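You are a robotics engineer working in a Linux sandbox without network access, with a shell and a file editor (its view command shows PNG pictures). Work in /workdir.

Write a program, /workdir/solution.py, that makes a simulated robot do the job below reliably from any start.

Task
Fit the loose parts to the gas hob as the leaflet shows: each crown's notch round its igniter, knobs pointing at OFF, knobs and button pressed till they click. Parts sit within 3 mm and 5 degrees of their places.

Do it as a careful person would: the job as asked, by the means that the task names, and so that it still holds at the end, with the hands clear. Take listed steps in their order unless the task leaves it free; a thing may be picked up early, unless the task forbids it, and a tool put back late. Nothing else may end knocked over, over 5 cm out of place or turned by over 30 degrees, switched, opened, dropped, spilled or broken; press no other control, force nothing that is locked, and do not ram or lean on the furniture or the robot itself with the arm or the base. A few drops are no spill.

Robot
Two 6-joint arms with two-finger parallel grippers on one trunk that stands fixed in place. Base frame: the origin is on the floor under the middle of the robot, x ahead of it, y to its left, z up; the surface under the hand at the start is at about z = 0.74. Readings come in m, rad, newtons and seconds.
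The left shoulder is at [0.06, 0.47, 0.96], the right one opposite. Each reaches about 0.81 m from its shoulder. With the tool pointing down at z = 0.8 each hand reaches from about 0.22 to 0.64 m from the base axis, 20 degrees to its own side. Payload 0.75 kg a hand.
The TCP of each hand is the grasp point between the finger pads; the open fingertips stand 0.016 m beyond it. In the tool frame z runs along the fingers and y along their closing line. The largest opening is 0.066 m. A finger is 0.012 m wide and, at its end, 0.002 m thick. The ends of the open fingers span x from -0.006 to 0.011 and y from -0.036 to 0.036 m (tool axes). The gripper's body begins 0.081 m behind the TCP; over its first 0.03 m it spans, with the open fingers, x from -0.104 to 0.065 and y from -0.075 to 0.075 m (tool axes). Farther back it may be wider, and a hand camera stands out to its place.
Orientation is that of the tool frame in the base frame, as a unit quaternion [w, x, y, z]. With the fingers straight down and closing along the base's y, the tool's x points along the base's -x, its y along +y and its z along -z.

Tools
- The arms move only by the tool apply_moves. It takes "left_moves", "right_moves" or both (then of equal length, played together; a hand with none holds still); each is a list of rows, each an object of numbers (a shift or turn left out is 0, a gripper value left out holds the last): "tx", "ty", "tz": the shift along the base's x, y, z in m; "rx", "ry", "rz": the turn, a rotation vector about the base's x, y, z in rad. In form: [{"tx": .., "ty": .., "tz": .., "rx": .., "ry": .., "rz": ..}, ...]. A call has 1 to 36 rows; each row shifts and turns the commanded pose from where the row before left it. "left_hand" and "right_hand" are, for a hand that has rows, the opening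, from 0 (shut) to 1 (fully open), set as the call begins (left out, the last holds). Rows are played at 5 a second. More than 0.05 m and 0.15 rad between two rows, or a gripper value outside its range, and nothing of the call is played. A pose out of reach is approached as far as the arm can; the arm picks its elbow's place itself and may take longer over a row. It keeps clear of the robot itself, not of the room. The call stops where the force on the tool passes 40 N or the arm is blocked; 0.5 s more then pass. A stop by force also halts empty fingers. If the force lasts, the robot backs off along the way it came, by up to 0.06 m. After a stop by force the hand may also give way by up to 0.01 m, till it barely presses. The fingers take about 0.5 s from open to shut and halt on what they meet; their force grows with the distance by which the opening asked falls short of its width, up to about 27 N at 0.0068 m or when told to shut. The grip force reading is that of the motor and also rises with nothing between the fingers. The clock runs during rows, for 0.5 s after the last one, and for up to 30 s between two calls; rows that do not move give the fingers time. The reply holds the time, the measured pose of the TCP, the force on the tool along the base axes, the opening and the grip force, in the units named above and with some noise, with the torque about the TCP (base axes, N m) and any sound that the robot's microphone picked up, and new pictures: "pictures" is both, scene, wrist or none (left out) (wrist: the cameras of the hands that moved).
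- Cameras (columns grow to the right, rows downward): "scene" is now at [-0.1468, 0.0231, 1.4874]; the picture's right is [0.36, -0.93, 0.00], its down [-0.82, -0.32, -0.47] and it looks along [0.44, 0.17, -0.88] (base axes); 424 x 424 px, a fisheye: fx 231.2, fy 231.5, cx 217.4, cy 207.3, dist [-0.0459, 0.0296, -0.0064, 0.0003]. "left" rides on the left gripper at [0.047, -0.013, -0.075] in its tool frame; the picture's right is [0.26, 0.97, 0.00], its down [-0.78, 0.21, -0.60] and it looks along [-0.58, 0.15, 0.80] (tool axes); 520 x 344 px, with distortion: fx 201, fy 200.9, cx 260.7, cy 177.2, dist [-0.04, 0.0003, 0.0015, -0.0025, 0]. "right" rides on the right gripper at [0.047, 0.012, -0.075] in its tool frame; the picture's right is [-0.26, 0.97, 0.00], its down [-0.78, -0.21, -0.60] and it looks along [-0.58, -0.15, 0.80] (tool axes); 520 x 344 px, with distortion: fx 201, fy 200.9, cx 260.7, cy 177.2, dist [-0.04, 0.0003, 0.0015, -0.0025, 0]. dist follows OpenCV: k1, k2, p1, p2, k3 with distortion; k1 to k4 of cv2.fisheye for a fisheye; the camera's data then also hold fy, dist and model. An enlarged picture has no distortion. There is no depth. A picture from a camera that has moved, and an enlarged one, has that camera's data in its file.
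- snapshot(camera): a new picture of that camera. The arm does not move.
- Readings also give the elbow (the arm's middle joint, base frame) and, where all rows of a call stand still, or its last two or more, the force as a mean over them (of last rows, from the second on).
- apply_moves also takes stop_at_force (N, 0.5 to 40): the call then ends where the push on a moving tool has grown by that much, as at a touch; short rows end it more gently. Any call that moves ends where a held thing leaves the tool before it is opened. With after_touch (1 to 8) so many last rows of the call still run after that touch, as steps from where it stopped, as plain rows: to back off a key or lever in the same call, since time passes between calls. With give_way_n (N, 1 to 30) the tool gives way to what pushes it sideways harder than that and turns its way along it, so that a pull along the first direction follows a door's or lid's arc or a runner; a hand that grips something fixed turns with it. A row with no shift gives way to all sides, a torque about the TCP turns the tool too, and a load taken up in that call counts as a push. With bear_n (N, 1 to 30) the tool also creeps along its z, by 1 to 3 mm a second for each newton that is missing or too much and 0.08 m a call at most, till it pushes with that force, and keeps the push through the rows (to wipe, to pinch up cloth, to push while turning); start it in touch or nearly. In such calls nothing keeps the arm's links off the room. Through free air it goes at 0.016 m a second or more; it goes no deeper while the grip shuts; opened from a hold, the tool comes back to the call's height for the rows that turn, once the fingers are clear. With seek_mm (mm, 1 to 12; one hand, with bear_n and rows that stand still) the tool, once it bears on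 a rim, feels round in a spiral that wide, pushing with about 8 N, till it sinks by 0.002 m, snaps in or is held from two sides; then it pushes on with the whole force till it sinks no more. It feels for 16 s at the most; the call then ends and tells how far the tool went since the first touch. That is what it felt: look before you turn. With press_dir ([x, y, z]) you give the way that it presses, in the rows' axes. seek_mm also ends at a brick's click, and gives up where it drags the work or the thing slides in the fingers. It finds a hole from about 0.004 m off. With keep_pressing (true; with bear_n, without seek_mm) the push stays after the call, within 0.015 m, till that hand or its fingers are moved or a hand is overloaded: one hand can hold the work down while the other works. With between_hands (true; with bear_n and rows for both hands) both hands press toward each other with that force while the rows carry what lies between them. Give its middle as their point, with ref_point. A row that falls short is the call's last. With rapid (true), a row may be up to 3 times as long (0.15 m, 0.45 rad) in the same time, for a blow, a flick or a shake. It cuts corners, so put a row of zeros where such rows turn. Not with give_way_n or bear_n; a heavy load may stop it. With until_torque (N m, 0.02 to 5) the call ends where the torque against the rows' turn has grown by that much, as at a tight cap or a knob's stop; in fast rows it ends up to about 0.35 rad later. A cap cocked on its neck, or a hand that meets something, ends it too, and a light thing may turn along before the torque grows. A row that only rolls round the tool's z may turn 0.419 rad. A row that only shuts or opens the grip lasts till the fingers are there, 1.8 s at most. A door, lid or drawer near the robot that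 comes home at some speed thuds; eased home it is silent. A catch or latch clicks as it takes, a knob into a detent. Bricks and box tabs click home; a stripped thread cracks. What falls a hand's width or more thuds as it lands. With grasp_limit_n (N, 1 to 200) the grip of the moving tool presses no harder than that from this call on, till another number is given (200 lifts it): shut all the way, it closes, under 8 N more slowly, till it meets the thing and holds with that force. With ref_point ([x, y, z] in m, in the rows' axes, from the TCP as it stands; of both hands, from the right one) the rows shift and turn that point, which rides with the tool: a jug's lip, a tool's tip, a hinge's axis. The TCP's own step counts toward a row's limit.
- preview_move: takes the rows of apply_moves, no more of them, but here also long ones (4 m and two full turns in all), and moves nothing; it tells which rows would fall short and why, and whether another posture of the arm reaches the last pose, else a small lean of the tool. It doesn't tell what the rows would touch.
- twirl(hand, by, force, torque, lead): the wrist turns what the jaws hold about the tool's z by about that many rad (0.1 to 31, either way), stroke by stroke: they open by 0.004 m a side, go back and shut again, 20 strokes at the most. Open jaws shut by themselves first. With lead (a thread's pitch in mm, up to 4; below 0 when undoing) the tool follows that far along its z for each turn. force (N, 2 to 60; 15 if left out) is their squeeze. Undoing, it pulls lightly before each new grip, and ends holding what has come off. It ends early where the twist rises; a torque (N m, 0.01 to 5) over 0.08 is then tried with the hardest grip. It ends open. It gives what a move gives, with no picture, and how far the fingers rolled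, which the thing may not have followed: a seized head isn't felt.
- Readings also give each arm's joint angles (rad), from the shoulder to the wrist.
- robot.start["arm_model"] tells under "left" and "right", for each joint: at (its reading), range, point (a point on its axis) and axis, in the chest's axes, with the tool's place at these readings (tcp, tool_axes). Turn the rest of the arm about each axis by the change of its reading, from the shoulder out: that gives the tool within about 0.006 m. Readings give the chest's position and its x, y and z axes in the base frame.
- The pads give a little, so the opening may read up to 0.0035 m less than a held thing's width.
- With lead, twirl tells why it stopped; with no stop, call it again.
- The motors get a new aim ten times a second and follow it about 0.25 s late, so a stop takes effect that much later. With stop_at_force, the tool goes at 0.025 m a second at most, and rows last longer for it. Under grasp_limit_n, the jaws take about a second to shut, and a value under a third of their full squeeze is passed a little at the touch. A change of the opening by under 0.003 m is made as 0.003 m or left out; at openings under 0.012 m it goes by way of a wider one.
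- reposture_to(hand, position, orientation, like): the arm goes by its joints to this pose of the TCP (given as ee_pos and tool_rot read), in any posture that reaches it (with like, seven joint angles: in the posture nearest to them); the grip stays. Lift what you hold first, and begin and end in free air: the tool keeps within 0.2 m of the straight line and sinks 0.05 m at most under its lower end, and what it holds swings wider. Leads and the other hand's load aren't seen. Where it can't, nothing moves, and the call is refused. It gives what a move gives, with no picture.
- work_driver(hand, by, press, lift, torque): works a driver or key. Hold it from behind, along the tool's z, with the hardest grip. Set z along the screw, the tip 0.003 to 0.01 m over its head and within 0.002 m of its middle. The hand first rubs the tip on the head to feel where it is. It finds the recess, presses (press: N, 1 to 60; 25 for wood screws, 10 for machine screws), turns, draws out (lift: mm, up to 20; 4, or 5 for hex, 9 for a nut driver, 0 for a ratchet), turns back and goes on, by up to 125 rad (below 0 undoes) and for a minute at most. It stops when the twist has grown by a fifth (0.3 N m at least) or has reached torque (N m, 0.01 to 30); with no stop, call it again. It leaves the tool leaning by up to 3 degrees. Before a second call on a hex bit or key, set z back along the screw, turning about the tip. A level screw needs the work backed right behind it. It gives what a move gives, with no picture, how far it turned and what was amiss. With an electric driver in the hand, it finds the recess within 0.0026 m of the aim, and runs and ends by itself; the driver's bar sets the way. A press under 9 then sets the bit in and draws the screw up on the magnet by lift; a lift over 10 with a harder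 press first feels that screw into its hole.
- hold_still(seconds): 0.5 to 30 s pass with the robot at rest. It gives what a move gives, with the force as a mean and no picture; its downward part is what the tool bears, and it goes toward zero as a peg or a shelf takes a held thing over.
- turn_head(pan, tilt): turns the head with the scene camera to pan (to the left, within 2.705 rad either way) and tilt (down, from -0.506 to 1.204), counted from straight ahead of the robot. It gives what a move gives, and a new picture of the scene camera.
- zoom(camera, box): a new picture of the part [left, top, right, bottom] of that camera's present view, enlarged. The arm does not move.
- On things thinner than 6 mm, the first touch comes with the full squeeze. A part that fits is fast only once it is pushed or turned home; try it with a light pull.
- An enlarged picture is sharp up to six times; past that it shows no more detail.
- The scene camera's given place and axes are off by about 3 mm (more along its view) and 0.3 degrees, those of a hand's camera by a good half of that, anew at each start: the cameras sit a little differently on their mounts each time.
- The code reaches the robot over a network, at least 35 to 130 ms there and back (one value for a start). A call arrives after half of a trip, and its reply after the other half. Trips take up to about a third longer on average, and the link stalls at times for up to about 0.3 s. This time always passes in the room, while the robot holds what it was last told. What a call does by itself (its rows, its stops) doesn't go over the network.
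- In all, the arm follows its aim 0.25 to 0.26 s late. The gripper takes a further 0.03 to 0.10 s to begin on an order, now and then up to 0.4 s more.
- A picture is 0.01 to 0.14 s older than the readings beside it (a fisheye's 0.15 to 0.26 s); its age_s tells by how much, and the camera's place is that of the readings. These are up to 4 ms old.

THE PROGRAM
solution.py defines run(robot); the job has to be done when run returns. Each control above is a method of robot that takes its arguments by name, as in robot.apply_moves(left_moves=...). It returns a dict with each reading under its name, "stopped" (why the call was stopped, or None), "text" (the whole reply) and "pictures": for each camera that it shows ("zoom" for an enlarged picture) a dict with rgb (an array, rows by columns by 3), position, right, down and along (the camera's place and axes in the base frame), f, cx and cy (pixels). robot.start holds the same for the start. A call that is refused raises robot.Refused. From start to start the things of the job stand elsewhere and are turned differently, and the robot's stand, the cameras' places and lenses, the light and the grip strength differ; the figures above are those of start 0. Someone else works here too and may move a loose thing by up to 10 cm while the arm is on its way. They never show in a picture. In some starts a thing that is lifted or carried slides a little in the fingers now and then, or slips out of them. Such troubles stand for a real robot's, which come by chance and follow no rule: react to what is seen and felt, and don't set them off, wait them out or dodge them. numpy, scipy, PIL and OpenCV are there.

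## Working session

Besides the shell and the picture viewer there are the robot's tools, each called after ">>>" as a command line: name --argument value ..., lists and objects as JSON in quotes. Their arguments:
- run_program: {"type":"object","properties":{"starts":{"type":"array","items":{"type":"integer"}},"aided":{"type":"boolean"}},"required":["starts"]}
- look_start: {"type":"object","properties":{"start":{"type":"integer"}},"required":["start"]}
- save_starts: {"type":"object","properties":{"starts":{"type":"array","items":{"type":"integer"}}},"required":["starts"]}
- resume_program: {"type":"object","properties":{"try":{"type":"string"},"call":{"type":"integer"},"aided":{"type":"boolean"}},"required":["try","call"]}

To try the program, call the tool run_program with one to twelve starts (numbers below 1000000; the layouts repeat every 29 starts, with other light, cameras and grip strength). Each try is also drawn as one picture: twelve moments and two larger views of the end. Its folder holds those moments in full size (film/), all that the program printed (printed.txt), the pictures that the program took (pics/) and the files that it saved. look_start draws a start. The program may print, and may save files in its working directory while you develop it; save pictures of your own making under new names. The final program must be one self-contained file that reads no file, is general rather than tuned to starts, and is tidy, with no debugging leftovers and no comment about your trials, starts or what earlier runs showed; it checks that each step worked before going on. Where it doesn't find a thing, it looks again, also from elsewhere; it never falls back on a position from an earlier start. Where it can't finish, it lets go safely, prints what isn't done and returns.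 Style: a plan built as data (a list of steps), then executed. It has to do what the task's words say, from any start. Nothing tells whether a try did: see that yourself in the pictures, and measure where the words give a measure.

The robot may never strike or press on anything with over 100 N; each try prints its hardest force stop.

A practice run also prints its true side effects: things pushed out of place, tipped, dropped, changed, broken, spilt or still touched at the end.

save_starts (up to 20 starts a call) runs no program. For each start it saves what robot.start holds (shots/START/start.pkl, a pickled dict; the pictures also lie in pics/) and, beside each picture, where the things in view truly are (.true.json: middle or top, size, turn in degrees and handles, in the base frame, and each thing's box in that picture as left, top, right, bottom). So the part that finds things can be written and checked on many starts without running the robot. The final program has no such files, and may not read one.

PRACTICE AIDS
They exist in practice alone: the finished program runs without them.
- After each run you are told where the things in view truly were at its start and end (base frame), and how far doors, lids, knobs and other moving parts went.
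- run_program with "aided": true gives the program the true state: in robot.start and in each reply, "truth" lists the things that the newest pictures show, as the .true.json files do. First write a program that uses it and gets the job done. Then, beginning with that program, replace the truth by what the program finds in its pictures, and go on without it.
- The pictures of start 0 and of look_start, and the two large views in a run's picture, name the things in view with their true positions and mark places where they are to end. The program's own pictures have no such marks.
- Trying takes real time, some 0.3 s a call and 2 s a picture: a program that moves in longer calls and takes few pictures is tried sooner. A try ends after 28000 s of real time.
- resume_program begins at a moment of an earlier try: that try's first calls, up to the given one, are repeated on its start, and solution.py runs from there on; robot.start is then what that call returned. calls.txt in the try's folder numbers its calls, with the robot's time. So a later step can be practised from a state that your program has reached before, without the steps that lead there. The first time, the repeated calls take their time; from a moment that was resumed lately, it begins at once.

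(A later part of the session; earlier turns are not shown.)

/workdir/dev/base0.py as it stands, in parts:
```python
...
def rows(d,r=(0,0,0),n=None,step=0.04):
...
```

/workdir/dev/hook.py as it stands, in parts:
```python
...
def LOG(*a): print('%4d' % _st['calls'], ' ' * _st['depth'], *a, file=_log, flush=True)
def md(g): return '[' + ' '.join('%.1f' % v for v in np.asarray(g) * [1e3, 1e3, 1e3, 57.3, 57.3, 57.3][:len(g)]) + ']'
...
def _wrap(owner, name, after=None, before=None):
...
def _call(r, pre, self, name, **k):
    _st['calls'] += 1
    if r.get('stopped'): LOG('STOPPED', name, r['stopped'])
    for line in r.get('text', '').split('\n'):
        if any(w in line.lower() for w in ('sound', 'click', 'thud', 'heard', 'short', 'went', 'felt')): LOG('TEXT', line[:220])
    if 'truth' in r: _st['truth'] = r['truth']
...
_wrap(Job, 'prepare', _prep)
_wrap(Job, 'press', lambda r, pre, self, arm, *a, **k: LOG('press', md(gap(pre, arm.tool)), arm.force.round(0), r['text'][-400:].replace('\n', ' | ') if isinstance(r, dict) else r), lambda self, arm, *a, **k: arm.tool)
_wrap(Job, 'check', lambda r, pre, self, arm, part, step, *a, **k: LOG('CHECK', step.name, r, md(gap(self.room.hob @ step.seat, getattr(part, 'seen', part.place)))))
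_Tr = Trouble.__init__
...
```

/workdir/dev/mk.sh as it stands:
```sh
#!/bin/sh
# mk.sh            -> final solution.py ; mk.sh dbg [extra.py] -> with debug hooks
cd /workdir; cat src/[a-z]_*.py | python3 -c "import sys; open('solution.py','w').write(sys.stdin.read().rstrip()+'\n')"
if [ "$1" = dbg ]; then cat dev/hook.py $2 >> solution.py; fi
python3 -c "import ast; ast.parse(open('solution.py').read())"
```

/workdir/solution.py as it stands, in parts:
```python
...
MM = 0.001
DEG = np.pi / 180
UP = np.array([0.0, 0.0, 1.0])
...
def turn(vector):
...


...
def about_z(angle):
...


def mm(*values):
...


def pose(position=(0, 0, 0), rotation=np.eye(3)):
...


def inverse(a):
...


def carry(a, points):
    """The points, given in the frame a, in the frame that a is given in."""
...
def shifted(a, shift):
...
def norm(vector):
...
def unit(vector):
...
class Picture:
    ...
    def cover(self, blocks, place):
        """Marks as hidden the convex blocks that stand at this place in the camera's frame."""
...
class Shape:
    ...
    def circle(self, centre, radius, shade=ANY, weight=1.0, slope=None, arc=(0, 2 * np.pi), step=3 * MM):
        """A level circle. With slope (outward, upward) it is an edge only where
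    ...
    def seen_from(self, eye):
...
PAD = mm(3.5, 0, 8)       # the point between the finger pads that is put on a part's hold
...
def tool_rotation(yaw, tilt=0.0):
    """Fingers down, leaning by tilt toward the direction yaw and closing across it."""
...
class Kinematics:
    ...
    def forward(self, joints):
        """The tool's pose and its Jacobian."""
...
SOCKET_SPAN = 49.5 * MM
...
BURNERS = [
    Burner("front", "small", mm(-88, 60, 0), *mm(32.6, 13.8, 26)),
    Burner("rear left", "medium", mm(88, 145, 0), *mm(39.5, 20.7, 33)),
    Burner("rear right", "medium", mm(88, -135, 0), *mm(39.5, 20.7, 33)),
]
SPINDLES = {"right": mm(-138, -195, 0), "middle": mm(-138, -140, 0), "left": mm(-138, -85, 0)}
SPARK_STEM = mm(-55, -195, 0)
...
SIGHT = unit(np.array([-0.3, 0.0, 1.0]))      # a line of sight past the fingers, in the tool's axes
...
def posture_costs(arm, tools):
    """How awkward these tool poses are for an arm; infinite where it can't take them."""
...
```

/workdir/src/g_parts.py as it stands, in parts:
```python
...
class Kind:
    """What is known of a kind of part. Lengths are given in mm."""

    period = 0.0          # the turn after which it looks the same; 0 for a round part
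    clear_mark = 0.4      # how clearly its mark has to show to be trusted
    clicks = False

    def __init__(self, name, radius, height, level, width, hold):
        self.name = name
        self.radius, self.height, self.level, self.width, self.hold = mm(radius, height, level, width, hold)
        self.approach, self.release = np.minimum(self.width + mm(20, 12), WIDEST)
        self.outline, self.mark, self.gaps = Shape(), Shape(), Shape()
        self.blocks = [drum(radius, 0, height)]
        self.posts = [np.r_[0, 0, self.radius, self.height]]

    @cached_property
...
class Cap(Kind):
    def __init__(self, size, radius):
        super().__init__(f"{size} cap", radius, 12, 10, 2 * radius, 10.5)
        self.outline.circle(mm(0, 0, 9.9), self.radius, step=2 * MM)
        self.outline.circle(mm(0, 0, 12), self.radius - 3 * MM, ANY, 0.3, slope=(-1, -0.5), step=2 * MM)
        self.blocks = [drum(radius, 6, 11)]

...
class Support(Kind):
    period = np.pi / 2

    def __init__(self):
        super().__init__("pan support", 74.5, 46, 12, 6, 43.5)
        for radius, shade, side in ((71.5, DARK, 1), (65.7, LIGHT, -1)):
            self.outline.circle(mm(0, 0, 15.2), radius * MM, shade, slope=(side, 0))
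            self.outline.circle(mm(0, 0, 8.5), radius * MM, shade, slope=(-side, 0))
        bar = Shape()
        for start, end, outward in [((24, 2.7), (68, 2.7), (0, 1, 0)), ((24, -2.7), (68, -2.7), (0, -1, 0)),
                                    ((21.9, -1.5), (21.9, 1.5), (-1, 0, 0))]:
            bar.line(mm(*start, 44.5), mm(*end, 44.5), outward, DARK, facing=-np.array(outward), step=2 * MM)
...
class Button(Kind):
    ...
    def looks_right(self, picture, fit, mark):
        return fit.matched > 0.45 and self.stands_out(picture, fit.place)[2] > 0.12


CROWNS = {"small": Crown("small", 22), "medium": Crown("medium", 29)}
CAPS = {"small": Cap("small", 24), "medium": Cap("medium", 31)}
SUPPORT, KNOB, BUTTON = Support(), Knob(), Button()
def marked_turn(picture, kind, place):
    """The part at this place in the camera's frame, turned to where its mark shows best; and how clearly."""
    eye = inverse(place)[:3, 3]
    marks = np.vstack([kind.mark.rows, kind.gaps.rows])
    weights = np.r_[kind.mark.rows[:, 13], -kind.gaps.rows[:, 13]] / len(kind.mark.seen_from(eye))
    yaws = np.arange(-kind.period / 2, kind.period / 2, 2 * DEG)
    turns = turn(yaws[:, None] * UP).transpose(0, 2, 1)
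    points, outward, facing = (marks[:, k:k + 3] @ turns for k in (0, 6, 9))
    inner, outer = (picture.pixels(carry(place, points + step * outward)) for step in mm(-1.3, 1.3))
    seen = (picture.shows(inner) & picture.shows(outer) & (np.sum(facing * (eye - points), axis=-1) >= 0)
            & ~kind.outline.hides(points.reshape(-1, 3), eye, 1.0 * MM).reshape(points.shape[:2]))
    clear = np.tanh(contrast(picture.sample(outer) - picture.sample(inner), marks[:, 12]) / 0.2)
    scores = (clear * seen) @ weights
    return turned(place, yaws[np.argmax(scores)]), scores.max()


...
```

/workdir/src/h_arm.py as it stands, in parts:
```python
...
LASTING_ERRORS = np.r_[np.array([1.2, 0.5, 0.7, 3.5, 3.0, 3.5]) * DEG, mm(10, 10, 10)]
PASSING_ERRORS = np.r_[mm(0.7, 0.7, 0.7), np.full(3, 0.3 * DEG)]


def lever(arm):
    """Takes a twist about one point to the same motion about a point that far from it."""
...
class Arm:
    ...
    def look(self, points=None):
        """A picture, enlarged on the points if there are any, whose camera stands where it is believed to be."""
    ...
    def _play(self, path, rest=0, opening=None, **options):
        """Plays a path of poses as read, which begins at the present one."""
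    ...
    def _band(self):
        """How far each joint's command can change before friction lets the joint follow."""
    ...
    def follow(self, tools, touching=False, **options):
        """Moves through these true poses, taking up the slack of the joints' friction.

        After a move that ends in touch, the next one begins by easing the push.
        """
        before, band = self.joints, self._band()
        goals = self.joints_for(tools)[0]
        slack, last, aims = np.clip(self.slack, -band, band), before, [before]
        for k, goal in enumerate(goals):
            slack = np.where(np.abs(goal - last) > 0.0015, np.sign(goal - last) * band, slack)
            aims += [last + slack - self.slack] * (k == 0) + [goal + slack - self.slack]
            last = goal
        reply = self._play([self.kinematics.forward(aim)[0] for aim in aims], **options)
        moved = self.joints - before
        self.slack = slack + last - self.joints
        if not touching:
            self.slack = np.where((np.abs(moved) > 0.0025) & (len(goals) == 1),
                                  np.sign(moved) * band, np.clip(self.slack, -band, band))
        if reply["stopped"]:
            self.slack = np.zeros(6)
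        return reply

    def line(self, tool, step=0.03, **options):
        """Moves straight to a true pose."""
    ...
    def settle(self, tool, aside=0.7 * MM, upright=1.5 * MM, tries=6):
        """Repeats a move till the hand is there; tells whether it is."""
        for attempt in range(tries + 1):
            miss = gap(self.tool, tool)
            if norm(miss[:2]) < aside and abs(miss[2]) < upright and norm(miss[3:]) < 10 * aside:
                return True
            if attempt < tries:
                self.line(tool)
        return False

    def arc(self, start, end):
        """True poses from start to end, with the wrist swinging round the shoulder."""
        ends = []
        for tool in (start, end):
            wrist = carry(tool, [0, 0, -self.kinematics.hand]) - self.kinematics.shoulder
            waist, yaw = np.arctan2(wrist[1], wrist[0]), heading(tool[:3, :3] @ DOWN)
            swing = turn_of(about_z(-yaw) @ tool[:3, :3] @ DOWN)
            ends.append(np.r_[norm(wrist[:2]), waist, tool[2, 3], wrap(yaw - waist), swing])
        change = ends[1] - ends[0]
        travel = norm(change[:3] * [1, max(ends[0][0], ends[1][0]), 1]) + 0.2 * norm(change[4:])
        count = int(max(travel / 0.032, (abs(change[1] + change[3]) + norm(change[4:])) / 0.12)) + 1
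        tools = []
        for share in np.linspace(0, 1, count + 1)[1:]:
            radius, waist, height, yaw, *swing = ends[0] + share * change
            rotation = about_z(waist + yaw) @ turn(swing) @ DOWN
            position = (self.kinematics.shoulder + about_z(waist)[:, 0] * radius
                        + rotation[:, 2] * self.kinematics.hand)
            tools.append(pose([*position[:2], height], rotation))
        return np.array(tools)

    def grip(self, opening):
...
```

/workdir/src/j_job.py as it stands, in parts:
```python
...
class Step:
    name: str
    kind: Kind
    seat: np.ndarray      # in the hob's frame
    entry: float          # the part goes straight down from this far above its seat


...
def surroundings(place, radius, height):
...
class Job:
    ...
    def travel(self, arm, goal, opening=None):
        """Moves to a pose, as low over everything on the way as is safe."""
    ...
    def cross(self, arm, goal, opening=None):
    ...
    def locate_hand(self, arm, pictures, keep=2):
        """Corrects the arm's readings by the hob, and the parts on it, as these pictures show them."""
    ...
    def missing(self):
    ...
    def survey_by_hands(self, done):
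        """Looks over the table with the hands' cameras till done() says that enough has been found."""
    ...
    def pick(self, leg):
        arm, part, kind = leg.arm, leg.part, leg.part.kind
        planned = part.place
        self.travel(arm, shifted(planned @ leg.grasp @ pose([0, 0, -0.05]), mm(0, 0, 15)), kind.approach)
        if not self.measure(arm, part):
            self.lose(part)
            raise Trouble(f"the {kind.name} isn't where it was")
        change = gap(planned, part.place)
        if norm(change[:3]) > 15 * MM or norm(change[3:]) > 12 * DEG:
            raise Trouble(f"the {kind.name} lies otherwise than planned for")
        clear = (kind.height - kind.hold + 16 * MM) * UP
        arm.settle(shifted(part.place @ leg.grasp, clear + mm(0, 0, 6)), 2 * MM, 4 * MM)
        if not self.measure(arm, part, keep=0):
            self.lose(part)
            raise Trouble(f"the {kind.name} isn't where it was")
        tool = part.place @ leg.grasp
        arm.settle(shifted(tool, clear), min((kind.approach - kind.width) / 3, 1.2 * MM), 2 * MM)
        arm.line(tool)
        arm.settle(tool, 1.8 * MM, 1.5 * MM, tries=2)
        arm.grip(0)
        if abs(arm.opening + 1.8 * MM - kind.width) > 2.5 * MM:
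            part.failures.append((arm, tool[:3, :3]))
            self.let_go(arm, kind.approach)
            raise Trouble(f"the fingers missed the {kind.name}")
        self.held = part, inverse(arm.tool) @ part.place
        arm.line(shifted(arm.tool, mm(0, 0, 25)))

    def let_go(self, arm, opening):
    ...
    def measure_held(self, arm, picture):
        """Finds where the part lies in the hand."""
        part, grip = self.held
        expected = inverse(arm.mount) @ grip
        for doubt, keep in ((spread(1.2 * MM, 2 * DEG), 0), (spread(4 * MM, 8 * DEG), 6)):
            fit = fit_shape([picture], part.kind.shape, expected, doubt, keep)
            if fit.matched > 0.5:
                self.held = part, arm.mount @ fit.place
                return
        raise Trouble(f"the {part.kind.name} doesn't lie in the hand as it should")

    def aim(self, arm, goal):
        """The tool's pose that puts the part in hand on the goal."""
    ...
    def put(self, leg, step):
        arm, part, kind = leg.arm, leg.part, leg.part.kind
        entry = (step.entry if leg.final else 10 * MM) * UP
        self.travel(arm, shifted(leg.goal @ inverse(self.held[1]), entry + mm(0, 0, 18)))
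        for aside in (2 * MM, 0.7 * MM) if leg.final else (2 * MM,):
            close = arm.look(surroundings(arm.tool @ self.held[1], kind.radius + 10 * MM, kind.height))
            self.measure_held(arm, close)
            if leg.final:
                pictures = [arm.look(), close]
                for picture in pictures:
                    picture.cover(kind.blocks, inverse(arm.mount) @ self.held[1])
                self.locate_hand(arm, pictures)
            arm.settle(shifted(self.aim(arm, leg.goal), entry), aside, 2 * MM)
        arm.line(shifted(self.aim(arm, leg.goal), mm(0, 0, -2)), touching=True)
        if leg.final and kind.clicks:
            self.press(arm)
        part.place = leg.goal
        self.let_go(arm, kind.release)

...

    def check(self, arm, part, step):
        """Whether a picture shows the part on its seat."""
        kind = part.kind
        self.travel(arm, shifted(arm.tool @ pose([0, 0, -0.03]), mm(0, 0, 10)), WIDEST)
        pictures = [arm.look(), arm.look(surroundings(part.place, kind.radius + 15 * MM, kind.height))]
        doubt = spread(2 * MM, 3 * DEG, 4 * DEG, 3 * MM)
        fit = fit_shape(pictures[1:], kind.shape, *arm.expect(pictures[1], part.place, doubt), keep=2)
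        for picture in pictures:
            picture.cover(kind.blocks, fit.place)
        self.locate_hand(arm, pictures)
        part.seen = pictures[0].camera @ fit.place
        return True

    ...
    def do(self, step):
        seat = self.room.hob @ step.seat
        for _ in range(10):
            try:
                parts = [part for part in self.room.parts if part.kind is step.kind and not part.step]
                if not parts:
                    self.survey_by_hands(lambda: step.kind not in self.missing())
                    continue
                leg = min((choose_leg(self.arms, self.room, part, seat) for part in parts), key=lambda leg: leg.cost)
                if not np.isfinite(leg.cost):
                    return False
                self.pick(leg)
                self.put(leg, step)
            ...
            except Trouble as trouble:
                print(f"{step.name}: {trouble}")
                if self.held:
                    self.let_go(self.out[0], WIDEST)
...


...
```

View /workdir/view/a.png

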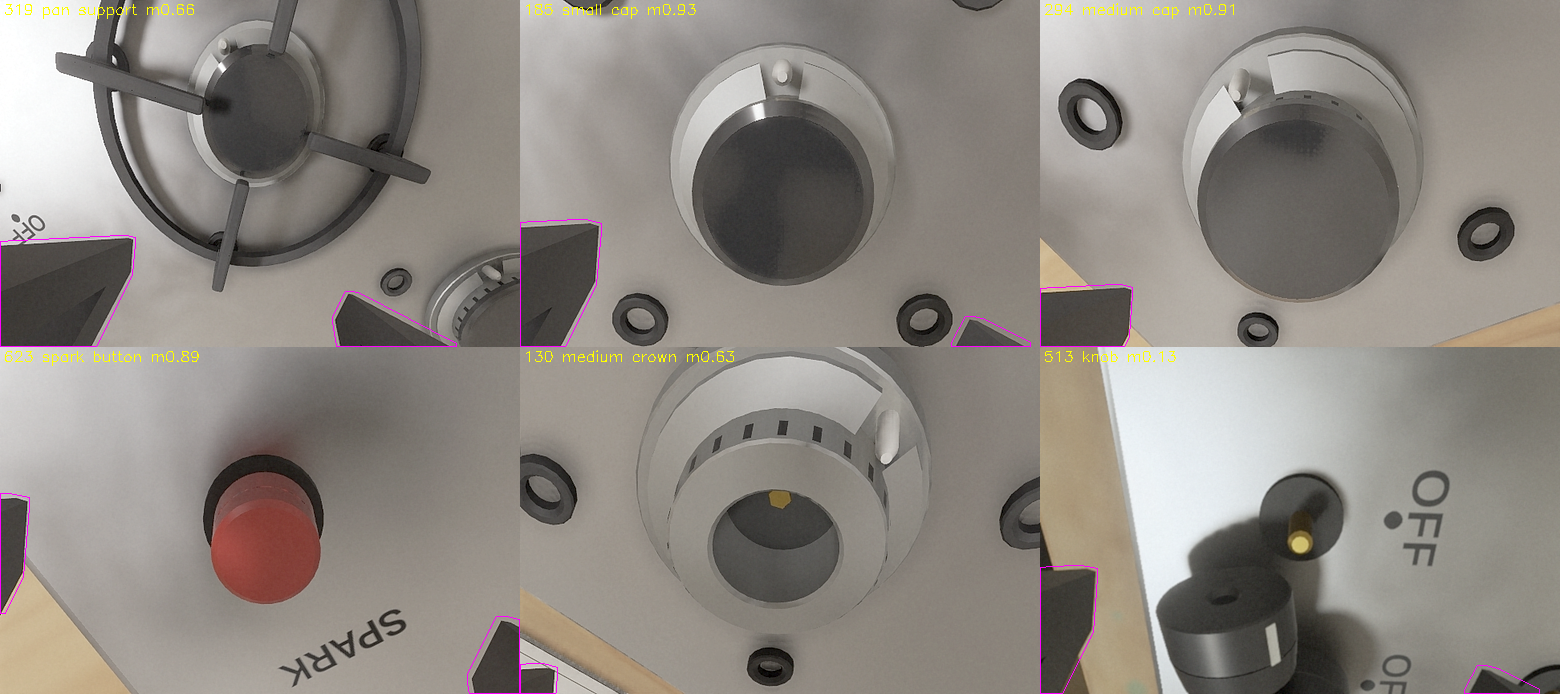

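View /workdir/runs/015_start13/film.png

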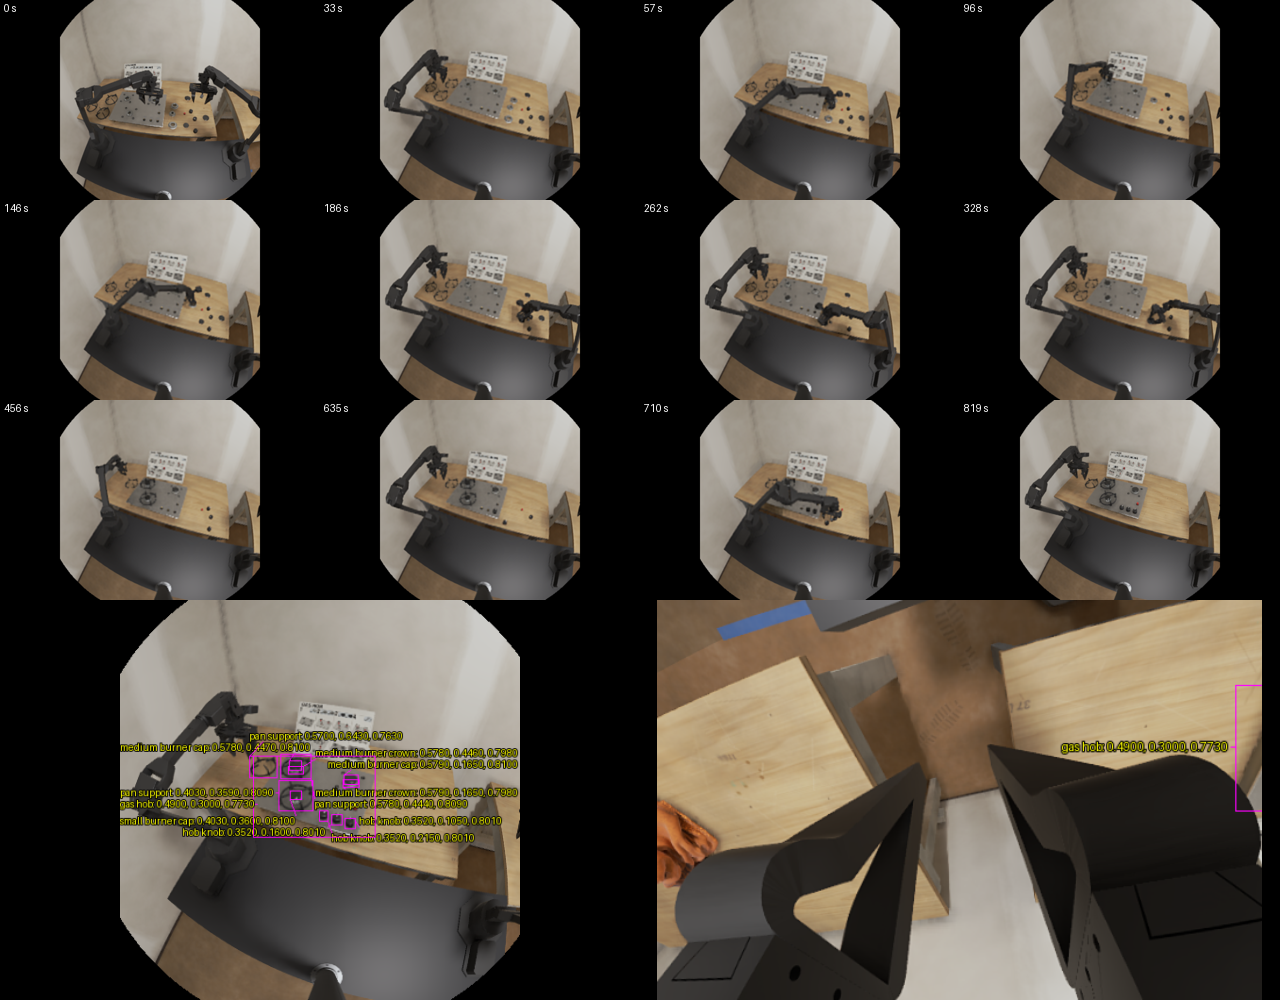

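```bash
cd /workdir && grep -E "^ *(44[0-9]|45[0-7]|49[5-9]|50[0-9]|55[0-9]) " runs/015_start2/log.txt | cut -c1-100; grep -E "^ *(61[0-9]) " runs/015_start13/log.txt | cut -c1-100; echo; sed -n '/STEP front crown/,/LEG/p;/fit 4[0-9] /p' runs/015_start9/log.txt | head -8 | cut -c1-130; grep -E "^ *(9[0-4][0-9]) " runs/015_start9/log.txt | cut -c1-130 | head -24
```

```text
 440   cross left [0.307 0.199 0.84 ] miss [4.2 -7.1 19.0 -1.2 3.8 0.5]
 441   fit 441 knob m0.92 n79 [-0.5 -1.2 -1.1 0.6 -0.2 0.9] 
 442   fit 442 hob m0.79 n77 [-0.2 0.4 1.0 0.1 -0.1 0.0] 
 445   settle True [0.8 -0.9 -0.0 -0.2 -0.1 -0.0] F [-6.  5.  2.] n 3
 446   fit 446 knob m0.90 n77 [0.0 -0.1 -0.1 -0.1 -0.1 0.2] 
 447   fit 447 hob m0.79 n46 [0.1 -0.2 0.1 -0.0 -0.0 -0.0] 
 449   settle True [-0.0 0.1 0.1 0.0 0.0 -0.1] F [-2.  1.  1.] n 2
 450   line  [1.0 0.2 12.4 -0.1 0.1 -0.2] F [-3.  7. 28.] n 1
 451   press [0.2 0.0 -0.5 -0.2 -0.0 0.3] [-3.  7. 26.] 1] | right_ft_torque: [-0.02, -0.01, -0.03] 
 452   line  [-0.1 0.0 -0.0 -0.0 0.0 -0.0] F [-3.  7. 26.] n 1
 453   grip 48.0 -> 48.5 [0.0 0.2 -0.3 -0.0 -0.1 -0.1]
 454   line  [-3.3 0.8 -16.3 0.7 0.6 -0.0] F [-2.  1. -7.] n 1
 455    cross left [0.316 0.204 0.866] miss [-0.6 -2.0 0.3 -0.2 0.4 -0.3]
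 457    fit 457 knob m0.91 n99 [-0.3 0.7 2.0 0.4 -0.5 2.4] 
 457    fit 456 hob m0.81 n151 [0.0 -0.0 0.4 0.1 0.0 -0.1] 
 457   CHECK right knob True [-0.1 0.6 1.8 0.3 -0.5 2.5]
 457  END right knob True 650s
 457  STEP middle knob
 457   LEG right knob from [-18.7 -631.1 -43.0 0.0 0.0 -78.1] to [-158.6 -454.5 -43.0 0.0 0.0 15.0] 
 495   fit 495 hob m0.87 n45 [0.5 1.3 0.6 0.1 -0.2 0.0] 
 497   settle True [0.5 0.5 -1.2 -0.2 0.2 -0.1] F [ 2. -1.  5.] n 2
 498   fit 498 knob m0.59 n60 [0.2 0.0 -0.3 0.4 -0.4 -0.5] 
 499   fit 499 hob m0.75 n29 [0.1 0.2 0.3 -0.0 -0.1 0.0] 
 505   settle True [-0.0 0.4 0.4 0.0 0.1 -0.2] F [ 2. -2. -4.] n 6
 506   line  [1.3 -3.7 9.8 -0.8 -0.9 0.1] F [-6.  6. 29.] n 1
 507   press [0.1 -0.4 -0.3 -0.0 -0.2 0.1] [-6.  6. 32.] ft_torque: [0.03, -0.04, 0.03] | right_grip
 508   line  [-0.1 -0.1 0.0 -0.0 0.0 -0.0] F [-6.  5. 28.] n 1
 509   grip 48.0 -> 48.3 [-0.1 0.1 -0.0 0.2 0.1 -0.0]
 551   settle True [0.4 -0.2 0.9 -0.2 -0.1 -0.2] F [ 4. -3. -6.] n 4
 552   fit 552 knob m0.91 n92 [0.5 -0.3 -0.5 -0.6 -0.8 -0.4] 
 553   fit 553 hob m0.74 n53 [-0.1 0.1 -0.0 -0.1 -0.0 -0.0] 
 555   settle True [-0.1 0.2 0.1 -0.1 -0.2 0.2] F [-8.  5.  1.] n 2
 556   line  [1.4 -1.2 7.2 -0.0 -0.2 -0.1] F [-5.  3. 23.] n 1
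 557    TEXT heard: snap
 557   press [0.1 0.6 -8.3 0.4 -0.0 0.5] [-2.  1. 19.] .04, -0.04, -0.06] | right_grip_width: 0.0477
 558   line  [0.0 0.0 0.0 0.0 0.0 0.0] F [-1.  0. 20.] n 1
 559   grip 48.0 -> 47.9 [-0.1 0.4 -0.0 0.1 0.1 0.1]
 610   fit 610 spark button m0.96 n41 [0.0 0.1 -0.0 0.2 -0.1 -0.0] 
 611   fit 611 hob m0.66 n26 [0.6 -0.2 0.1 -0.0 -0.0 -0.0] 
 615   settle True [-0.1 -0.6 0.0 -0.2 0.2 0.1] F [-8.  8.  2.] n 4
 616   line  [1.7 -1.9 9.2 -0.2 -0.6 0.1] F [-2.  2. 12.] n 1
 617   press [1.6 -1.4 -9.0 -0.4 -0.6 -0.2] [-4.  4. 28.] _ft_torque: [-0.03, -0.03, -0.02] | right_
 618   line  [0.0 0.0 0.0 0.0 0.0 0.0] F [-11.  12.  26.] n 1
 619   grip 30.0 -> 29.6 [4.3 3.2 0.4 0.0 0.0 0.0]

  27  STEP front crown
  27   LEG left small crown from [-14.4 -327.9 -43.0 0.0 0.0 171.7] to [-88.0 60.0 0.0 -0.0 -0.0 -180.0] final cost 0.6 tilt 8 q [
  40   fit 40 hob m0.73 n219 [-1.0 0.1 -0.0 -0.0 0.2 -0.1] 
  43   fit 43 small crown m0.47 n60 [0.2 -0.0 -0.3 -0.4 -0.0 0.1] 
  43   fit 43 small crown m0.48 n62 [0.4 -0.1 -0.3 -0.9 -0.4 3.2] 
  48    fit 48 small crown m0.00 n1 [0.1 -0.7 0.0 0.0 -0.0 -72.0] mark 0.39 NO
 900   settle True [1.7 -1.0 -1.2 0.0 -0.1 -0.0] F [ 9. 19. -7.] n 3
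 901   line  [-0.8 2.7 5.4 0.7 -0.3 -0.0] F [2. 2. 3.] n 1
 902   line  [0.1 -0.0 -0.8 0.2 -0.0 0.1] F [ 4.  8. -1.] n 1
 903   grip 66.0 -> 66.0 [-1.1 -0.3 -0.2 -0.1 0.2 -0.1]
 904   line  [1.3 0.9 1.2 0.1 -0.2 0.0] F [-0.  0. -7.] n 1
 904   LEG left medium cap from [-140.0 -332.6 -43.0 0.0 0.0 15.0] to [88.0 145.0 16.5 0.0 0.0 135.0] final cost 0.2 tilt -0 q [ 1
 905    cross right [ 0.27 -0.47  1.08] miss [4.9 9.8 20.3 0.2 -1.9 0.3]
 906    cross left [0.305 0.017 0.824] miss [-4.5 2.6 -9.3 0.4 0.5 -0.3]
 907    fit 907 medium cap m0.77 n91 [1.6 1.8 -1.9 0.5 0.3 0.0] mark 0.00 ok
 910    settle True [0.3 -0.2 -2.9 0.0 0.1 0.0] F [  5. -10.  -6.] n 3
 911    fit 911 medium cap m0.86 n99 [0.4 0.2 -1.5 -0.1 0.0 -0.0] mark 0.00 ok
 912    settle True [-0.7 -0.0 1.8 -0.0 0.2 0.2] F [ 3. -4.  2.] n 1
 913    line  [-0.7 -0.3 2.8 -0.3 0.1 0.1] F [ 0. -2.  4.] n 1
 914    settle True [0.1 0.3 -0.8 -0.2 -0.1 0.0] F [-5.  8.  3.] n 1
 915    grip 0.0 -> 60.2 [1.1 0.2 -0.4 0.3 -0.1 0.0]
 916    line  [0.4 -0.3 -5.3 0.2 0.1 -0.0] F [ 1. -0. -8.] n 1
 917    STOPPED apply_moves stopped in row 22 (left hand): the held thing left the tool; the commanded pose is now the measured on
 917    TROUBLE the left arm was stopped: stopped in row 22 (left hand): the held thing left the tool; the commanded pose is now t
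 918   line  [0.0 0.0 0.0 0.0 0.0 0.0] F [-4. -0. -0.] n 1
 919   grip 66.0 -> 65.8 [-0.5 0.5 -0.1 0.2 0.1 -0.3]
 920   line  [0.4 0.0 -2.6 -0.1 0.2 0.3] F [ 1. -0. -5.] n 1
 920   LEG left medium cap from [-138.1 -330.7 -43.0 0.0 0.0 15.0] to [88.0 145.0 16.5 0.0 0.0 135.0] final cost 0.2 tilt -0 q [ 1
 921    cross left [0.307 0.019 0.824] miss [1.2 6.2 -1.8 -0.0 2.2 -0.3]
 922    fit 922 medium cap m0.00 n0 [-0.0 -0.0 -0.0 -0.0 0.0 -0.0] mark 0.00 NO
```

```bash
cd /workdir && python3 - <<'EOF'
p='src/h_arm.py'; s=open(p).read()
s=s.replace('''PASSING_ERRORS = np.r_[mm(0.7, 0.7, 0.7), np.full(3, 0.3 * DEG)]
''','''PASSING_ERRORS = np.r_[mm(0.7, 0.7, 0.7), np.full(3, 0.3 * DEG)]
STIFFNESS = np.array([43.0, 265.0, 227.0, 10.0, 37.0, 10.0])      # of the joints, in N m per rad
''')
s=s.replace('''        slack, last, aims = np.clip(self.slack, -band, band), before, [before]
''','''        slack, last, aims = np.clip(self.slack, -band, band), before, [before + self.slack]
''')
s=s.replace("aims += [last + slack - self.slack] * (k == 0) + [goal + slack - self.slack]","aims += [last + slack] * (k == 0) + [goal + slack]")
s=s.replace('''    def arc(self, start, end):''','''    def steer(self, point, target, **options):
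        """Brings a point of the tool to a near target: up or down by the arm, aside by the wrist, which sticks less."""
        tool = self.tool
        wrist = carry(tool, [0, 0, -self.kinematics.hand])
        swing = turn(np.cross(UP, target - carry(tool, point)) / (carry(tool, point) - wrist)[2])
        tool = pose(wrist - swing @ wrist, swing) @ tool
        return self.line(shifted(tool, target - carry(tool, point)), step=6 * MM, **options)

    def trim(self, point, target, aside, tries=4):
        """Steers a point of the tool till it is right above or below the target."""
        for _ in range(tries):
            present = carry(self.tool, point)
            if norm((target - present)[:2]) < aside:
                return
            self.steer(point, np.r_[target[:2], present[2]])

    def push(self, point, force):
        """Presses a point of the tool straight down with about this force; the next move eases it again."""
        before = self.joints
        tool, jacobian = self.kinematics.forward(before)
        wound = -force * (lever(tool[:3, :3] @ point) @ jacobian)[2] / STIFFNESS
        wound += np.sign(wound) * np.minimum(self._band(), np.abs(wound))
        aims = np.linspace(before + self.slack, before + wound, 6)
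        reply = self._play([self.kinematics.forward(aim)[0] for aim in aims], rest=2)
        self.slack = np.zeros(6) if reply["stopped"] else before + wound - self.joints
        return reply

    def arc(self, start, end):''')
open(p,'w').write(s)

p='src/g_parts.py'; s=open(p).read()
s=s.replace('''        self.outline.circle(mm(0, 0, 9.9), self.radius, step=2 * MM)
''','''        self.outline.circle(mm(0, 0, 6.3), self.radius, slope=(-1, 0), step=2 * MM)
        self.outline.circle(mm(0, 0, 8.3), self.radius, slope=(1, 0), step=2 * MM)
''')
s=s.replace('''    weights = np.r_[kind.mark.rows[:, 13], -kind.gaps.rows[:, 13]] / len(kind.mark.seen_from(eye))
''','''    weights = np.r_[kind.mark.rows[:, 13], -kind.gaps.rows[:, 13]]
''')
s=s.replace('''    scores = (clear * seen) @ weights
''','''    scores = (clear * seen) @ weights / np.maximum(seen @ (weights > 0), kind.least_mark * np.sum(weights > 0))
''').replace("seen @ (weights > 0)","seen @ (1.0 * (weights > 0))")
s=s.replace('''    clicks = False

    def __init__''','''    least_mark = 1.0      # and how much of it
    clicks = False

    def __init__''')
s=s.replace('''    period = np.pi / 2
''','''    period = np.pi / 2
    least_mark = 0.25
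''')
s=s.replace("fit.matched > 0.45 and self.stands_out","fit.matched > 0.3 and self.stands_out")
open(p,'w').write(s)

p='src/j_job.py'; s=open(p).read()
a=s.index("    entry: float"); b=s.index("KINDS =")
s=s[:a]+'''    depth: float          # how far above its seat the part begins to go in
    entry: float          # and from how far above it the part goes straight down


PLAN = [
    *(Step(f"{b.name} crown", CROWNS[b.size], pose(b.centre + mm(0, 0, 2.5), about_z(np.pi)), *mm(5, 21))
      for b in BURNERS),
    *(Step(f"{b.name} cap", CAPS[b.size], pose(b.centre + mm(0, 0, 20)), *mm(5.5, 14)) for b in BURNERS),
    *(Step(f"{b.name} pan support", SUPPORT, pose(b.centre + mm(0, 0, 0), about_z(np.pi / 4)), *mm(3.5, 25))
      for b in BURNERS),
    *(Step(f"{name} knob", KNOB, pose(centre + mm(0, 0, 4)), *mm(12, 21)) for name, centre in SPINDLES.items()),
    Step("spark button", BUTTON, pose(SPARK_STEM + mm(0, 0, 4)), *mm(9, 18)),
]
'''+s[b:]
a=s.index("        arm.settle(shifted(tool, clear), min("); b=s.index("        arm.grip(0)")
s=s[:a]+'''        hold = carry(tool, PAD)
        arm.settle(shifted(tool, clear), 2 * MM, 3 * MM)
        arm.steer(PAD, hold + clear - mm(0, 0, 5))
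        arm.trim(PAD, hold, 0.6 * MM)
        for _ in range(3):
            arm.steer(PAD, hold)
            miss = hold - carry(arm.tool, PAD)
            if norm(miss[:2]) < 1.2 * MM and abs(miss[2]) < 1.3 * MM:
                break
'''+s[b:]
s=s.replace("if fit.matched > 0.5:\n                self.held","if fit.matched > 0.5 - 0.03 * keep:\n                self.held")
a=s.index("        for aside in (2 * MM, 0.7"); b=s.index("    def check(")
s=s[:a]+'''        for _ in range(1 + leg.final):
            close = arm.look(surroundings(arm.tool @ self.held[1], kind.radius + 10 * MM, kind.height))
            self.measure_held(arm, close)
            if leg.final:
                pictures = [arm.look(), close]
                for picture in pictures:
                    picture.cover(kind.blocks, inverse(arm.mount) @ self.held[1])
                self.locate_hand(arm, pictures)
            arm.settle(shifted(self.aim(arm, leg.goal), entry), 1.5 * MM, 2.5 * MM)
        foot, seat = self.held[1][:3, 3], leg.goal[:3, 3]
        if leg.final:
            self.insert(arm, step, foot, seat)
        else:
            arm.steer(foot, seat + mm(0, 0, 4))
            arm.steer(foot, seat - mm(0, 0, 1), touching=True)
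        part.place = leg.goal
        self.let_go(arm, kind.release)

    def insert(self, arm, step, foot, seat):
        arm.steer(foot, seat + (step.depth + 3 * MM) * UP)
        arm.trim(foot, seat, 0.3 * MM)
        for _ in range(8):
            before = carry(arm.tool, foot)[2] - seat[2]
            arm.steer(foot, seat + max(before - 4 * MM, -2 * MM) * UP, touching=True)
            after = carry(arm.tool, foot)[2] - seat[2]
            if after < 1 * MM or before - after < 0.7 * MM:
                break
        if after > step.depth - 2 * MM:
            self.seek(arm, foot, seat)
        if step.kind.clicks:
            self.press(arm, foot, seat)

    def seek(self, arm, foot, seat):
        reply = arm._play([arm.reading], rest=3, bear_n=8, seek_mm=3, press_dir=[0, 0, -1])
        LOG("SEEK", md(carry(arm.tool, foot) - seat), arm.force.round(0), reply["text"][:300].replace("\\n", " | "))
        reply = arm._play([arm.reading], rest=10, bear_n=1, press_dir=[0, 0, -1])
        LOG("EASE", md(carry(arm.tool, foot) - seat), arm.force.round(0))
        arm.slack = np.zeros(6)

    def press(self, arm, foot, seat):
        for force in (8, 14, 20, 26, 32, 38):
            reply = arm.push(foot, force)
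            LOG("push", force, md(carry(arm.tool, foot) - seat), arm.force.round(0), [k for k in reply if "ea" in k or "so" in k])
            if "snap" in reply["text"] or reply["stopped"]:
                break

'''+s[b:]
s=s.replace("for _ in range(10):\n            try:","for _ in range(5):\n            try:")
s=s.replace('''                    self.survey_by_hands(lambda: step.kind not in self.missing())
                    continue''','''                    return False''')
s=s.replace('''                print(f"{step.name}: {trouble}")
''','')
open(p,'w').write(s)

p='dev/hook.py'; s=open(p).read()
a=s.index("_wrap(Job, 'press'"); b=s.index("_wrap(Job, 'check'")
s=s[:a]+'''def _in0(*a, **k): _st['insettle'] = True
def _steer(r, pre, self, point, target, **k):
    _st['insettle'] = False
    LOG('steer', md(carry(self.tool, point) - target), 'dz %.1f' % (1e3 * (target[2] - pre)), 'F', self.force.round(0))
_wrap(Arm, 'steer', _steer, lambda self, point, *a, **k: (_in0(), carry(self.tool, point)[2])[1])
_wrap(Job, 'insert', lambda r, pre, self, arm, step, foot, seat, *a: LOG('INSERTED', r, md(carry(arm.tool, foot) - seat)))
'''+s[b:]
s=s.replace("('sound', 'click', 'thud', 'heard', 'short', 'went', 'felt')","('heard', 'short')")
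open(p,'w').write(s)
EOF
cat > dev/x1.py <<'EOF'
_chk = Job.check
def _chk2(self, arm, part, step):
    r = _chk(self, arm, part, step)
    if part.kind is SUPPORT and 'front' in step.name:
        t = part.place[:3, 3]; d = unit((t - arm.kinematics.shoulder) * [1, 1, 0])
        feet = [t + SOCKET_SPAN * np.array([a, b, 0]) for a in (1, -1) for b in (1, -1)]
        f = min(feet, key=lambda f: f @ d); rot = tool_rotation(np.arctan2(d[1], d[0]) + 0.5, 0.6)
        eye = f - 0.14 * rot @ SIGHT; T = pose(eye - rot @ arm.mount[:3, 3], rot)
        if np.isfinite(posture_costs(arm, T[None])[0]):
            self.travel(arm, T); p = arm.look(surroundings(pose(f), .02, .02)); LOG('FOOT', p.number)
    return r
Job.check = _chk2
EOF
dev/mk.sh dbg dev/x1.py; python3 -c "exec(open('solution.py').read())"; rm -f log.txt fits.pkl
```

```text
(no output)
```

>>> run_program --starts '[2,4,6,7,11,13]'

```text
start 2: the program ran to its end; ended at 801 s after 591 calls; force stops 0; side effects: none; picture: runs/016_start2/film.png
truly, at the start (base frame, m): medium burner crown middle [0.517, 0.073, 0.751], turned 71.0 degrees; medium burner cap middle [0.682, -0.108, 0.746], turned -143.0 degrees; pan support middle [0.345, 0.773, 0.763], turned -96.0 degrees; medium burner crown middle [0.31, 0.054, 0.751], turned -150.0 degrees; medium burner cap middle [0.541, -0.077, 0.746], turned -131.0 degrees; pan support middle [0.582, 0.757, 0.763], turned -71.0 degrees; small burner crown middle [0.408, 0.032, 0.751], turned -92.0 degrees; small burner cap middle [0.422, -0.164, 0.746], turned 1.0 degrees; pan support middle [0.423, 0.948, 0.763], turned 179.0 degrees; hob knob middle [0.278, -0.118, 0.752], turned 172.0 degrees; hob knob middle [0.423, -0.231, 0.752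], turned -169.0 degrees; hob knob middle [0.386, -0.071, 0.752], turned -7.0 degrees; spark button cap middle [0.29, -0.211, 0.748], turned -165.0 degrees; gas hob middle [0.44, 0.4, 0.773], turned -90.0 degrees
truly, at the end (base frame, m): medium burner crown middle [0.529, 0.265, 0.798], turned -90.0 degrees; medium burner cap middle [0.682, -0.108, 0.746], turned -143.0 degrees; pan support middle [0.352, 0.46, 0.809], turned -180.0 degrees; medium burner crown middle [0.528, 0.546, 0.798], turned -90.0 degrees; medium burner cap middle [0.528, 0.546, 0.81], turned -70.0 degrees; pan support middle [0.529, 0.265, 0.809], turned 180.0 degrees; small burner crown middle [0.353, 0.46, 0.798], turned -86.0 degrees; small burner cap middle [0.353, 0.46, 0.81], turned 75.0 degrees; pan support middle [0.528, 0.546, 0.809], turned 180.0 degrees; hob knob middle [0.302, 0.315, 0.801], turned -90.0 degrees; hob knob middle [0.302, 0.26, 0.801], turned -90.0 degrees; hob knob middle [0.302, 0.205, 0.801], turned -92.0 degrees; spark button cap middle [0.385, 0.205, 0.797], turned -135.0 degrees; gas hob middle [0.44, 0.4, 0.773], turned -90.0 degrees
Not done: rear right cap

start 4: the program ran to its end; ended at 887 s after 622 calls; force stops 1, the hardest at 40 N; side effects: none; picture: runs/016_start4/film.png
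truly, at the start (base frame, m): medium burner crown middle [0.697, -0.176, 0.751], turned 15.0 degrees; medium burner cap middle [0.559, -0.311, 0.746], turned -43.0 degrees; pan support middle [0.387, 0.503, 0.763], turned -93.0 degrees; medium burner crown middle [0.456, -0.187, 0.751], turned -168.0 degrees; medium burner cap middle [0.701, -0.3, 0.746], turned -12.0 degrees; pan support middle [0.608, 0.503, 0.763], turned -113.0 degrees; small burner crown middle [0.556, -0.161, 0.751], turned -169.0 degrees; small burner cap middle [0.39, -0.455, 0.746], turned -4.0 degrees; pan support middle [0.57, 0.712, 0.763], turned -91.0 degrees; hob knob middle [0.358, -0.327, 0.752], turned -172.0 degrees; hob knob middle [0.367, -0.192, 0.752], turned -126.0 degrees; hob knob middle [0.468, -0.295, 0.752], turned -138.0 degrees; spark button cap middle [0.632, -0.403, 0.748], turned -131.0 degrees; gas hob middle [0.49, 0.15, 0.773], turned -90.0 degrees
truly, at the end (base frame, m): medium burner crown middle [0.366, 0.116, 0.801], turned 12.0 degrees; medium burner cap middle [0.578, 0.295, 0.81], turned 33.0 degrees; pan support middle [0.579, 0.014, 0.809], turned 90.0 degrees; medium burner crown middle [0.578, 0.295, 0.798], turned -89.0 degrees; medium burner cap middle [0.578, 0.013, 0.794], turned 3.0 degrees; pan support middle [0.402, 0.211, 0.809], turned 180.0 degrees; small burner crown middle [0.409, 0.022, 0.797], turned -135.0 degrees; small burner cap middle [0.402, 0.212, 0.794], turned 162.0 degrees; pan support middle [0.579, 0.295, 0.809], turned 180.0 degrees; hob knob middle [0.352, 0.064, 0.803], turned -73.0 degrees; hob knob middle [0.352, 0.01, 0.802], turned -77.0 degrees; hob knob middle [0.352, -0.045, 0.801], turned -84.0 degrees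; spark button cap middle [0.435, -0.045, 0.797], turned -100.0 degrees
Not done: front crown
Not done: rear right crown

start 6: the program ran to its end; ended at 918 s after 603 calls; force stops 4, the hardest at 42 N; side effects: none; picture: runs/016_start6/film.png
truly, at the start (base frame, m): medium burner crown middle [0.67, 0.136, 0.751], turned -46.0 degrees; medium burner cap middle [0.587, -0.127, 0.746], turned 65.0 degrees; pan support middle [0.291, 0.744, 0.763], turned -94.0 degrees; medium burner crown middle [0.302, 0.067, 0.751], turned -2.0 degrees; medium burner cap middle [0.411, -0.053, 0.746], turned 10.0 degrees; pan support middle [0.541, 0.766, 0.763], turned -97.0 degrees; small burner crown middle [0.435, 0.073, 0.751], turned -152.0 degrees; small burner cap middle [0.234, -0.099, 0.746], turned 123.0 degrees; pan support middle [0.349, 0.915, 0.763], turned 174.0 degrees; hob knob middle [0.409, -0.196, 0.752], turned 30.0 degrees; hob knob middle [0.263, -0.008, 0.752], turned -90.0 degrees; hob knob middle [0.564, 0.016, 0.752], turned 128.0 degrees; spark button cap middle [0.25, -0.16, 0.748], turned 23.0 degrees; gas hob middle [0.39, 0.4, 0.773], turned -90.0 degrees
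truly, at the end (base frame, m): medium burner crown middle [0.535, 0.481, 0.804], turned -179.0 degrees; medium burner cap middle [0.478, 0.264, 0.794], turned 126.0 degrees; pan support middle [0.303, 0.459, 0.809], turned 180.0 degrees; medium burner crown middle [0.479, 0.545, 0.798], turned -93.0 degrees; medium burner cap middle [0.49, 0.483, 0.794], turned 19.0 degrees; pan support middle [0.479, 0.264, 0.809], turned 180.0 degrees; small burner crown middle [0.302, 0.459, 0.805], turned -118.0 degrees; small burner cap middle [0.306, 0.459, 0.816], turned 100.0 degrees; pan support middle [0.503, 0.477, 0.817], turned 122.0 degrees; hob knob middle [0.252, 0.26, 0.801], turned -91.0 degrees; hob knob middle [0.252, 0.205, 0.801], turned -90.0 degrees; hob knob middle [0.252, 0.315, 0.801], turned -89.0 degrees; spark button cap middle [0.335, 0.205, 0.797], turned -98.0 degrees; gas hob middle [0.39, 0.4, 0.773], turned -90.0 degrees
Not done: rear right crown

start 7: the program ran to its end; ended at 1021 s after 687 calls; force stops 1, the hardest at 46 N; side effects: none; picture: runs/016_start7/film.png
truly, at the start (base frame, m): medium burner crown middle [0.612, -0.088, 0.751], turned 161.0 degrees; medium burner cap middle [0.487, -0.209, 0.746], turned 95.0 degrees; pan support middle [0.386, 0.594, 0.763], turned -92.0 degrees; medium burner crown middle [0.324, -0.083, 0.751], turned 105.0 degrees; medium burner cap middle [0.336, -0.265, 0.746], turned 77.0 degrees; small burner crown middle [0.447, -0.061, 0.751], turned -87.0 degrees; small burner cap middle [0.542, -0.343, 0.746], turned -10.0 degrees; pan support middle [0.428, 0.803, 0.763], turned -8.0 degrees; hob knob middle [0.389, -0.18, 0.752], turned 157.0 degrees; hob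 knob middle [0.415, -0.255, 0.752], turned -120.0 degrees; hob knob middle [0.394, -0.383, 0.752], turned 36.0 degrees; spark button cap middle [0.593, -0.285, 0.748], turned -87.0 degrees; gas hob middle [0.49, 0.25, 0.773], turned -90.0 degrees
truly, at the end (base frame, m): medium burner crown middle [0.579, 0.114, 0.798], turned -90.0 degrees; medium burner cap middle [0.578, 0.395, 0.81], turned -175.0 degrees; pan support middle [0.403, 0.311, 0.809], turned 180.0 degrees; medium burner crown middle [0.578, 0.395, 0.798], turned -91.0 degrees; medium burner cap middle [0.579, 0.113, 0.81], turned 153.0 degrees; pan support middle [0.578, 0.116, 0.809], turned -180.0 degrees; small burner cap middle [0.401, 0.311, 0.81], turned 142.0 degrees; pan support middle [0.579, 0.394, 0.809], turned -90.0 degrees; hob knob middle [0.352, 0.055, 0.801], turned -83.0 degrees; hob knob middle [0.352, 0.11, 0.801], turned -90.0 degrees; hob knob middle [0.352, 0.165, 0.801], turned -91.0 degrees; spark button cap middle [0.435, 0.055, 0.797], turned -17.0 degrees; gas hob middle [0.49, 0.25, 0.773], turned -90.0 degrees
Not done: rear right crown

start 11: the program ran to its end; ended at 920 s after 671 calls; force stops 3, the hardest at 40 N; side effects: none; picture: runs/016_start11/film.png
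truly, at the start (base frame, m): medium burner crown middle [0.616, 0.102, 0.751], turned 174.0 degrees; medium burner cap middle [0.386, -0.2, 0.746], turned -30.0 degrees; pan support middle [0.362, 0.788, 0.763], turned -110.0 degrees; medium burner crown middle [0.309, 0.034, 0.751], turned -149.0 degrees; medium burner cap middle [0.572, -0.092, 0.746], turned 145.0 degrees; pan support middle [0.684, 0.854, 0.763], turned -159.0 degrees; small burner crown middle [0.423, 0.025, 0.751], turned -121.0 degrees; small burner cap middle [0.469, -0.066, 0.746], turned -129.0 degrees; pan support middle [0.379, 1.002, 0.763], turned 175.0 degrees; hob knob middle [0.285, -0.182, 0.752], turned 105.0 degrees; hob knob middle [0.28, -0.059, 0.752], turned -123.0 degrees; hob knob middle [0.566, -0.204, 0.752], turned 124.0 degrees; gas hob middle [0.44, 0.4, 0.773], turned -90.0 degrees; gas hob leaflet middle [0.771, 0.429, 0.873], turned -89.0 degrees
truly, at the end (base frame, m): medium burner crown middle [0.528, 0.265, 0.798], turned -90.0 degrees; medium burner cap middle [0.528, 0.546, 0.81], turned 107.0 degrees; pan support middle [0.353, 0.459, 0.809], turned 180.0 degrees; medium burner cap middle [0.528, 0.264, 0.81], turned -169.0 degrees; pan support middle [0.686, 0.736, 0.763], turned -157.0 degrees; small burner crown middle [0.352, 0.46, 0.798], turned -86.0 degrees; small burner cap middle [0.352, 0.46, 0.81], turned -67.0 degrees; pan support middle [0.529, 0.545, 0.809], turned 179.0 degrees; hob knob middle [0.302, 0.26, 0.801], turned -90.0 degrees; hob knob middle [0.302, 0.205, 0.801], turned -93.0 degrees; hob knob middle [0.302, 0.315, 0.801], turned -90.0 degrees; spark button cap middle [0.385, 0.205, 0.797], turned 103.0 degrees; gas hob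 middle [0.44, 0.4, 0.773], turned -90.0 degrees
Not done: rear right pan support

start 13: the program ran to its end; ended at 966 s after 715 calls; force stops 1, the hardest at 40 N; side effects: none; picture: runs/016_start13/film.png
truly, at the start (base frame, m): medium burner crown middle [0.563, -0.024, 0.751], turned 177.0 degrees; medium burner cap middle [0.684, -0.155, 0.746], turned -39.0 degrees; pan support middle [0.38, 0.657, 0.763], turned -84.0 degrees; medium burner crown middle [0.35, -0.017, 0.751], turned -134.0 degrees; medium burner cap middle [0.447, -0.315, 0.746], turned -58.0 degrees; pan support middle [0.57, 0.643, 0.763], turned -78.0 degrees; small burner crown middle [0.468, -0.007, 0.751], turned -103.0 degrees; small burner cap middle [0.359, -0.128, 0.746], turned -14.0 degrees; pan support middle [0.44, 0.853, 0.763], turned -137.0 degrees; hob knob middle [0.308, -0.205, 0.752], turned -171.0 degrees; hob knob middle [0.427, -0.207, 0.752], turned 39.0 degrees; hob knob middle [0.511, -0.176, 0.752], turned -145.0 degrees; spark button cap middle [0.481, -0.117, 0.748], turned -44.0 degrees; gas hob middle [0.49, 0.3, 0.773], turned -90.0 degrees
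truly, at the end (base frame, m): medium burner crown middle [0.578, 0.166, 0.798], turned -93.0 degrees; medium burner cap middle [0.578, 0.166, 0.81], turned 65.0 degrees; pan support middle [0.403, 0.361, 0.809], turned 180.0 degrees; medium burner cap middle [0.578, 0.445, 0.81], turned 92.0 degrees; pan support middle [0.578, 0.446, 0.809], turned 180.0 degrees; small burner cap middle [0.401, 0.36, 0.81], turned 48.0 degrees; pan support middle [0.578, 0.166, 0.809], turned 90.0 degrees; hob knob middle [0.352, 0.16, 0.801], turned -92.0 degrees; hob knob middle [0.352, 0.215, 0.801], turned -91.0 degrees; hob knob middle [0.352, 0.105, 0.802], turned -77.0 degrees; spark button cap middle [0.435, 0.105, 0.797], turned 15.0 degrees; gas hob middle [0.49, 0.3, 0.773], turned -90.0 degrees
```

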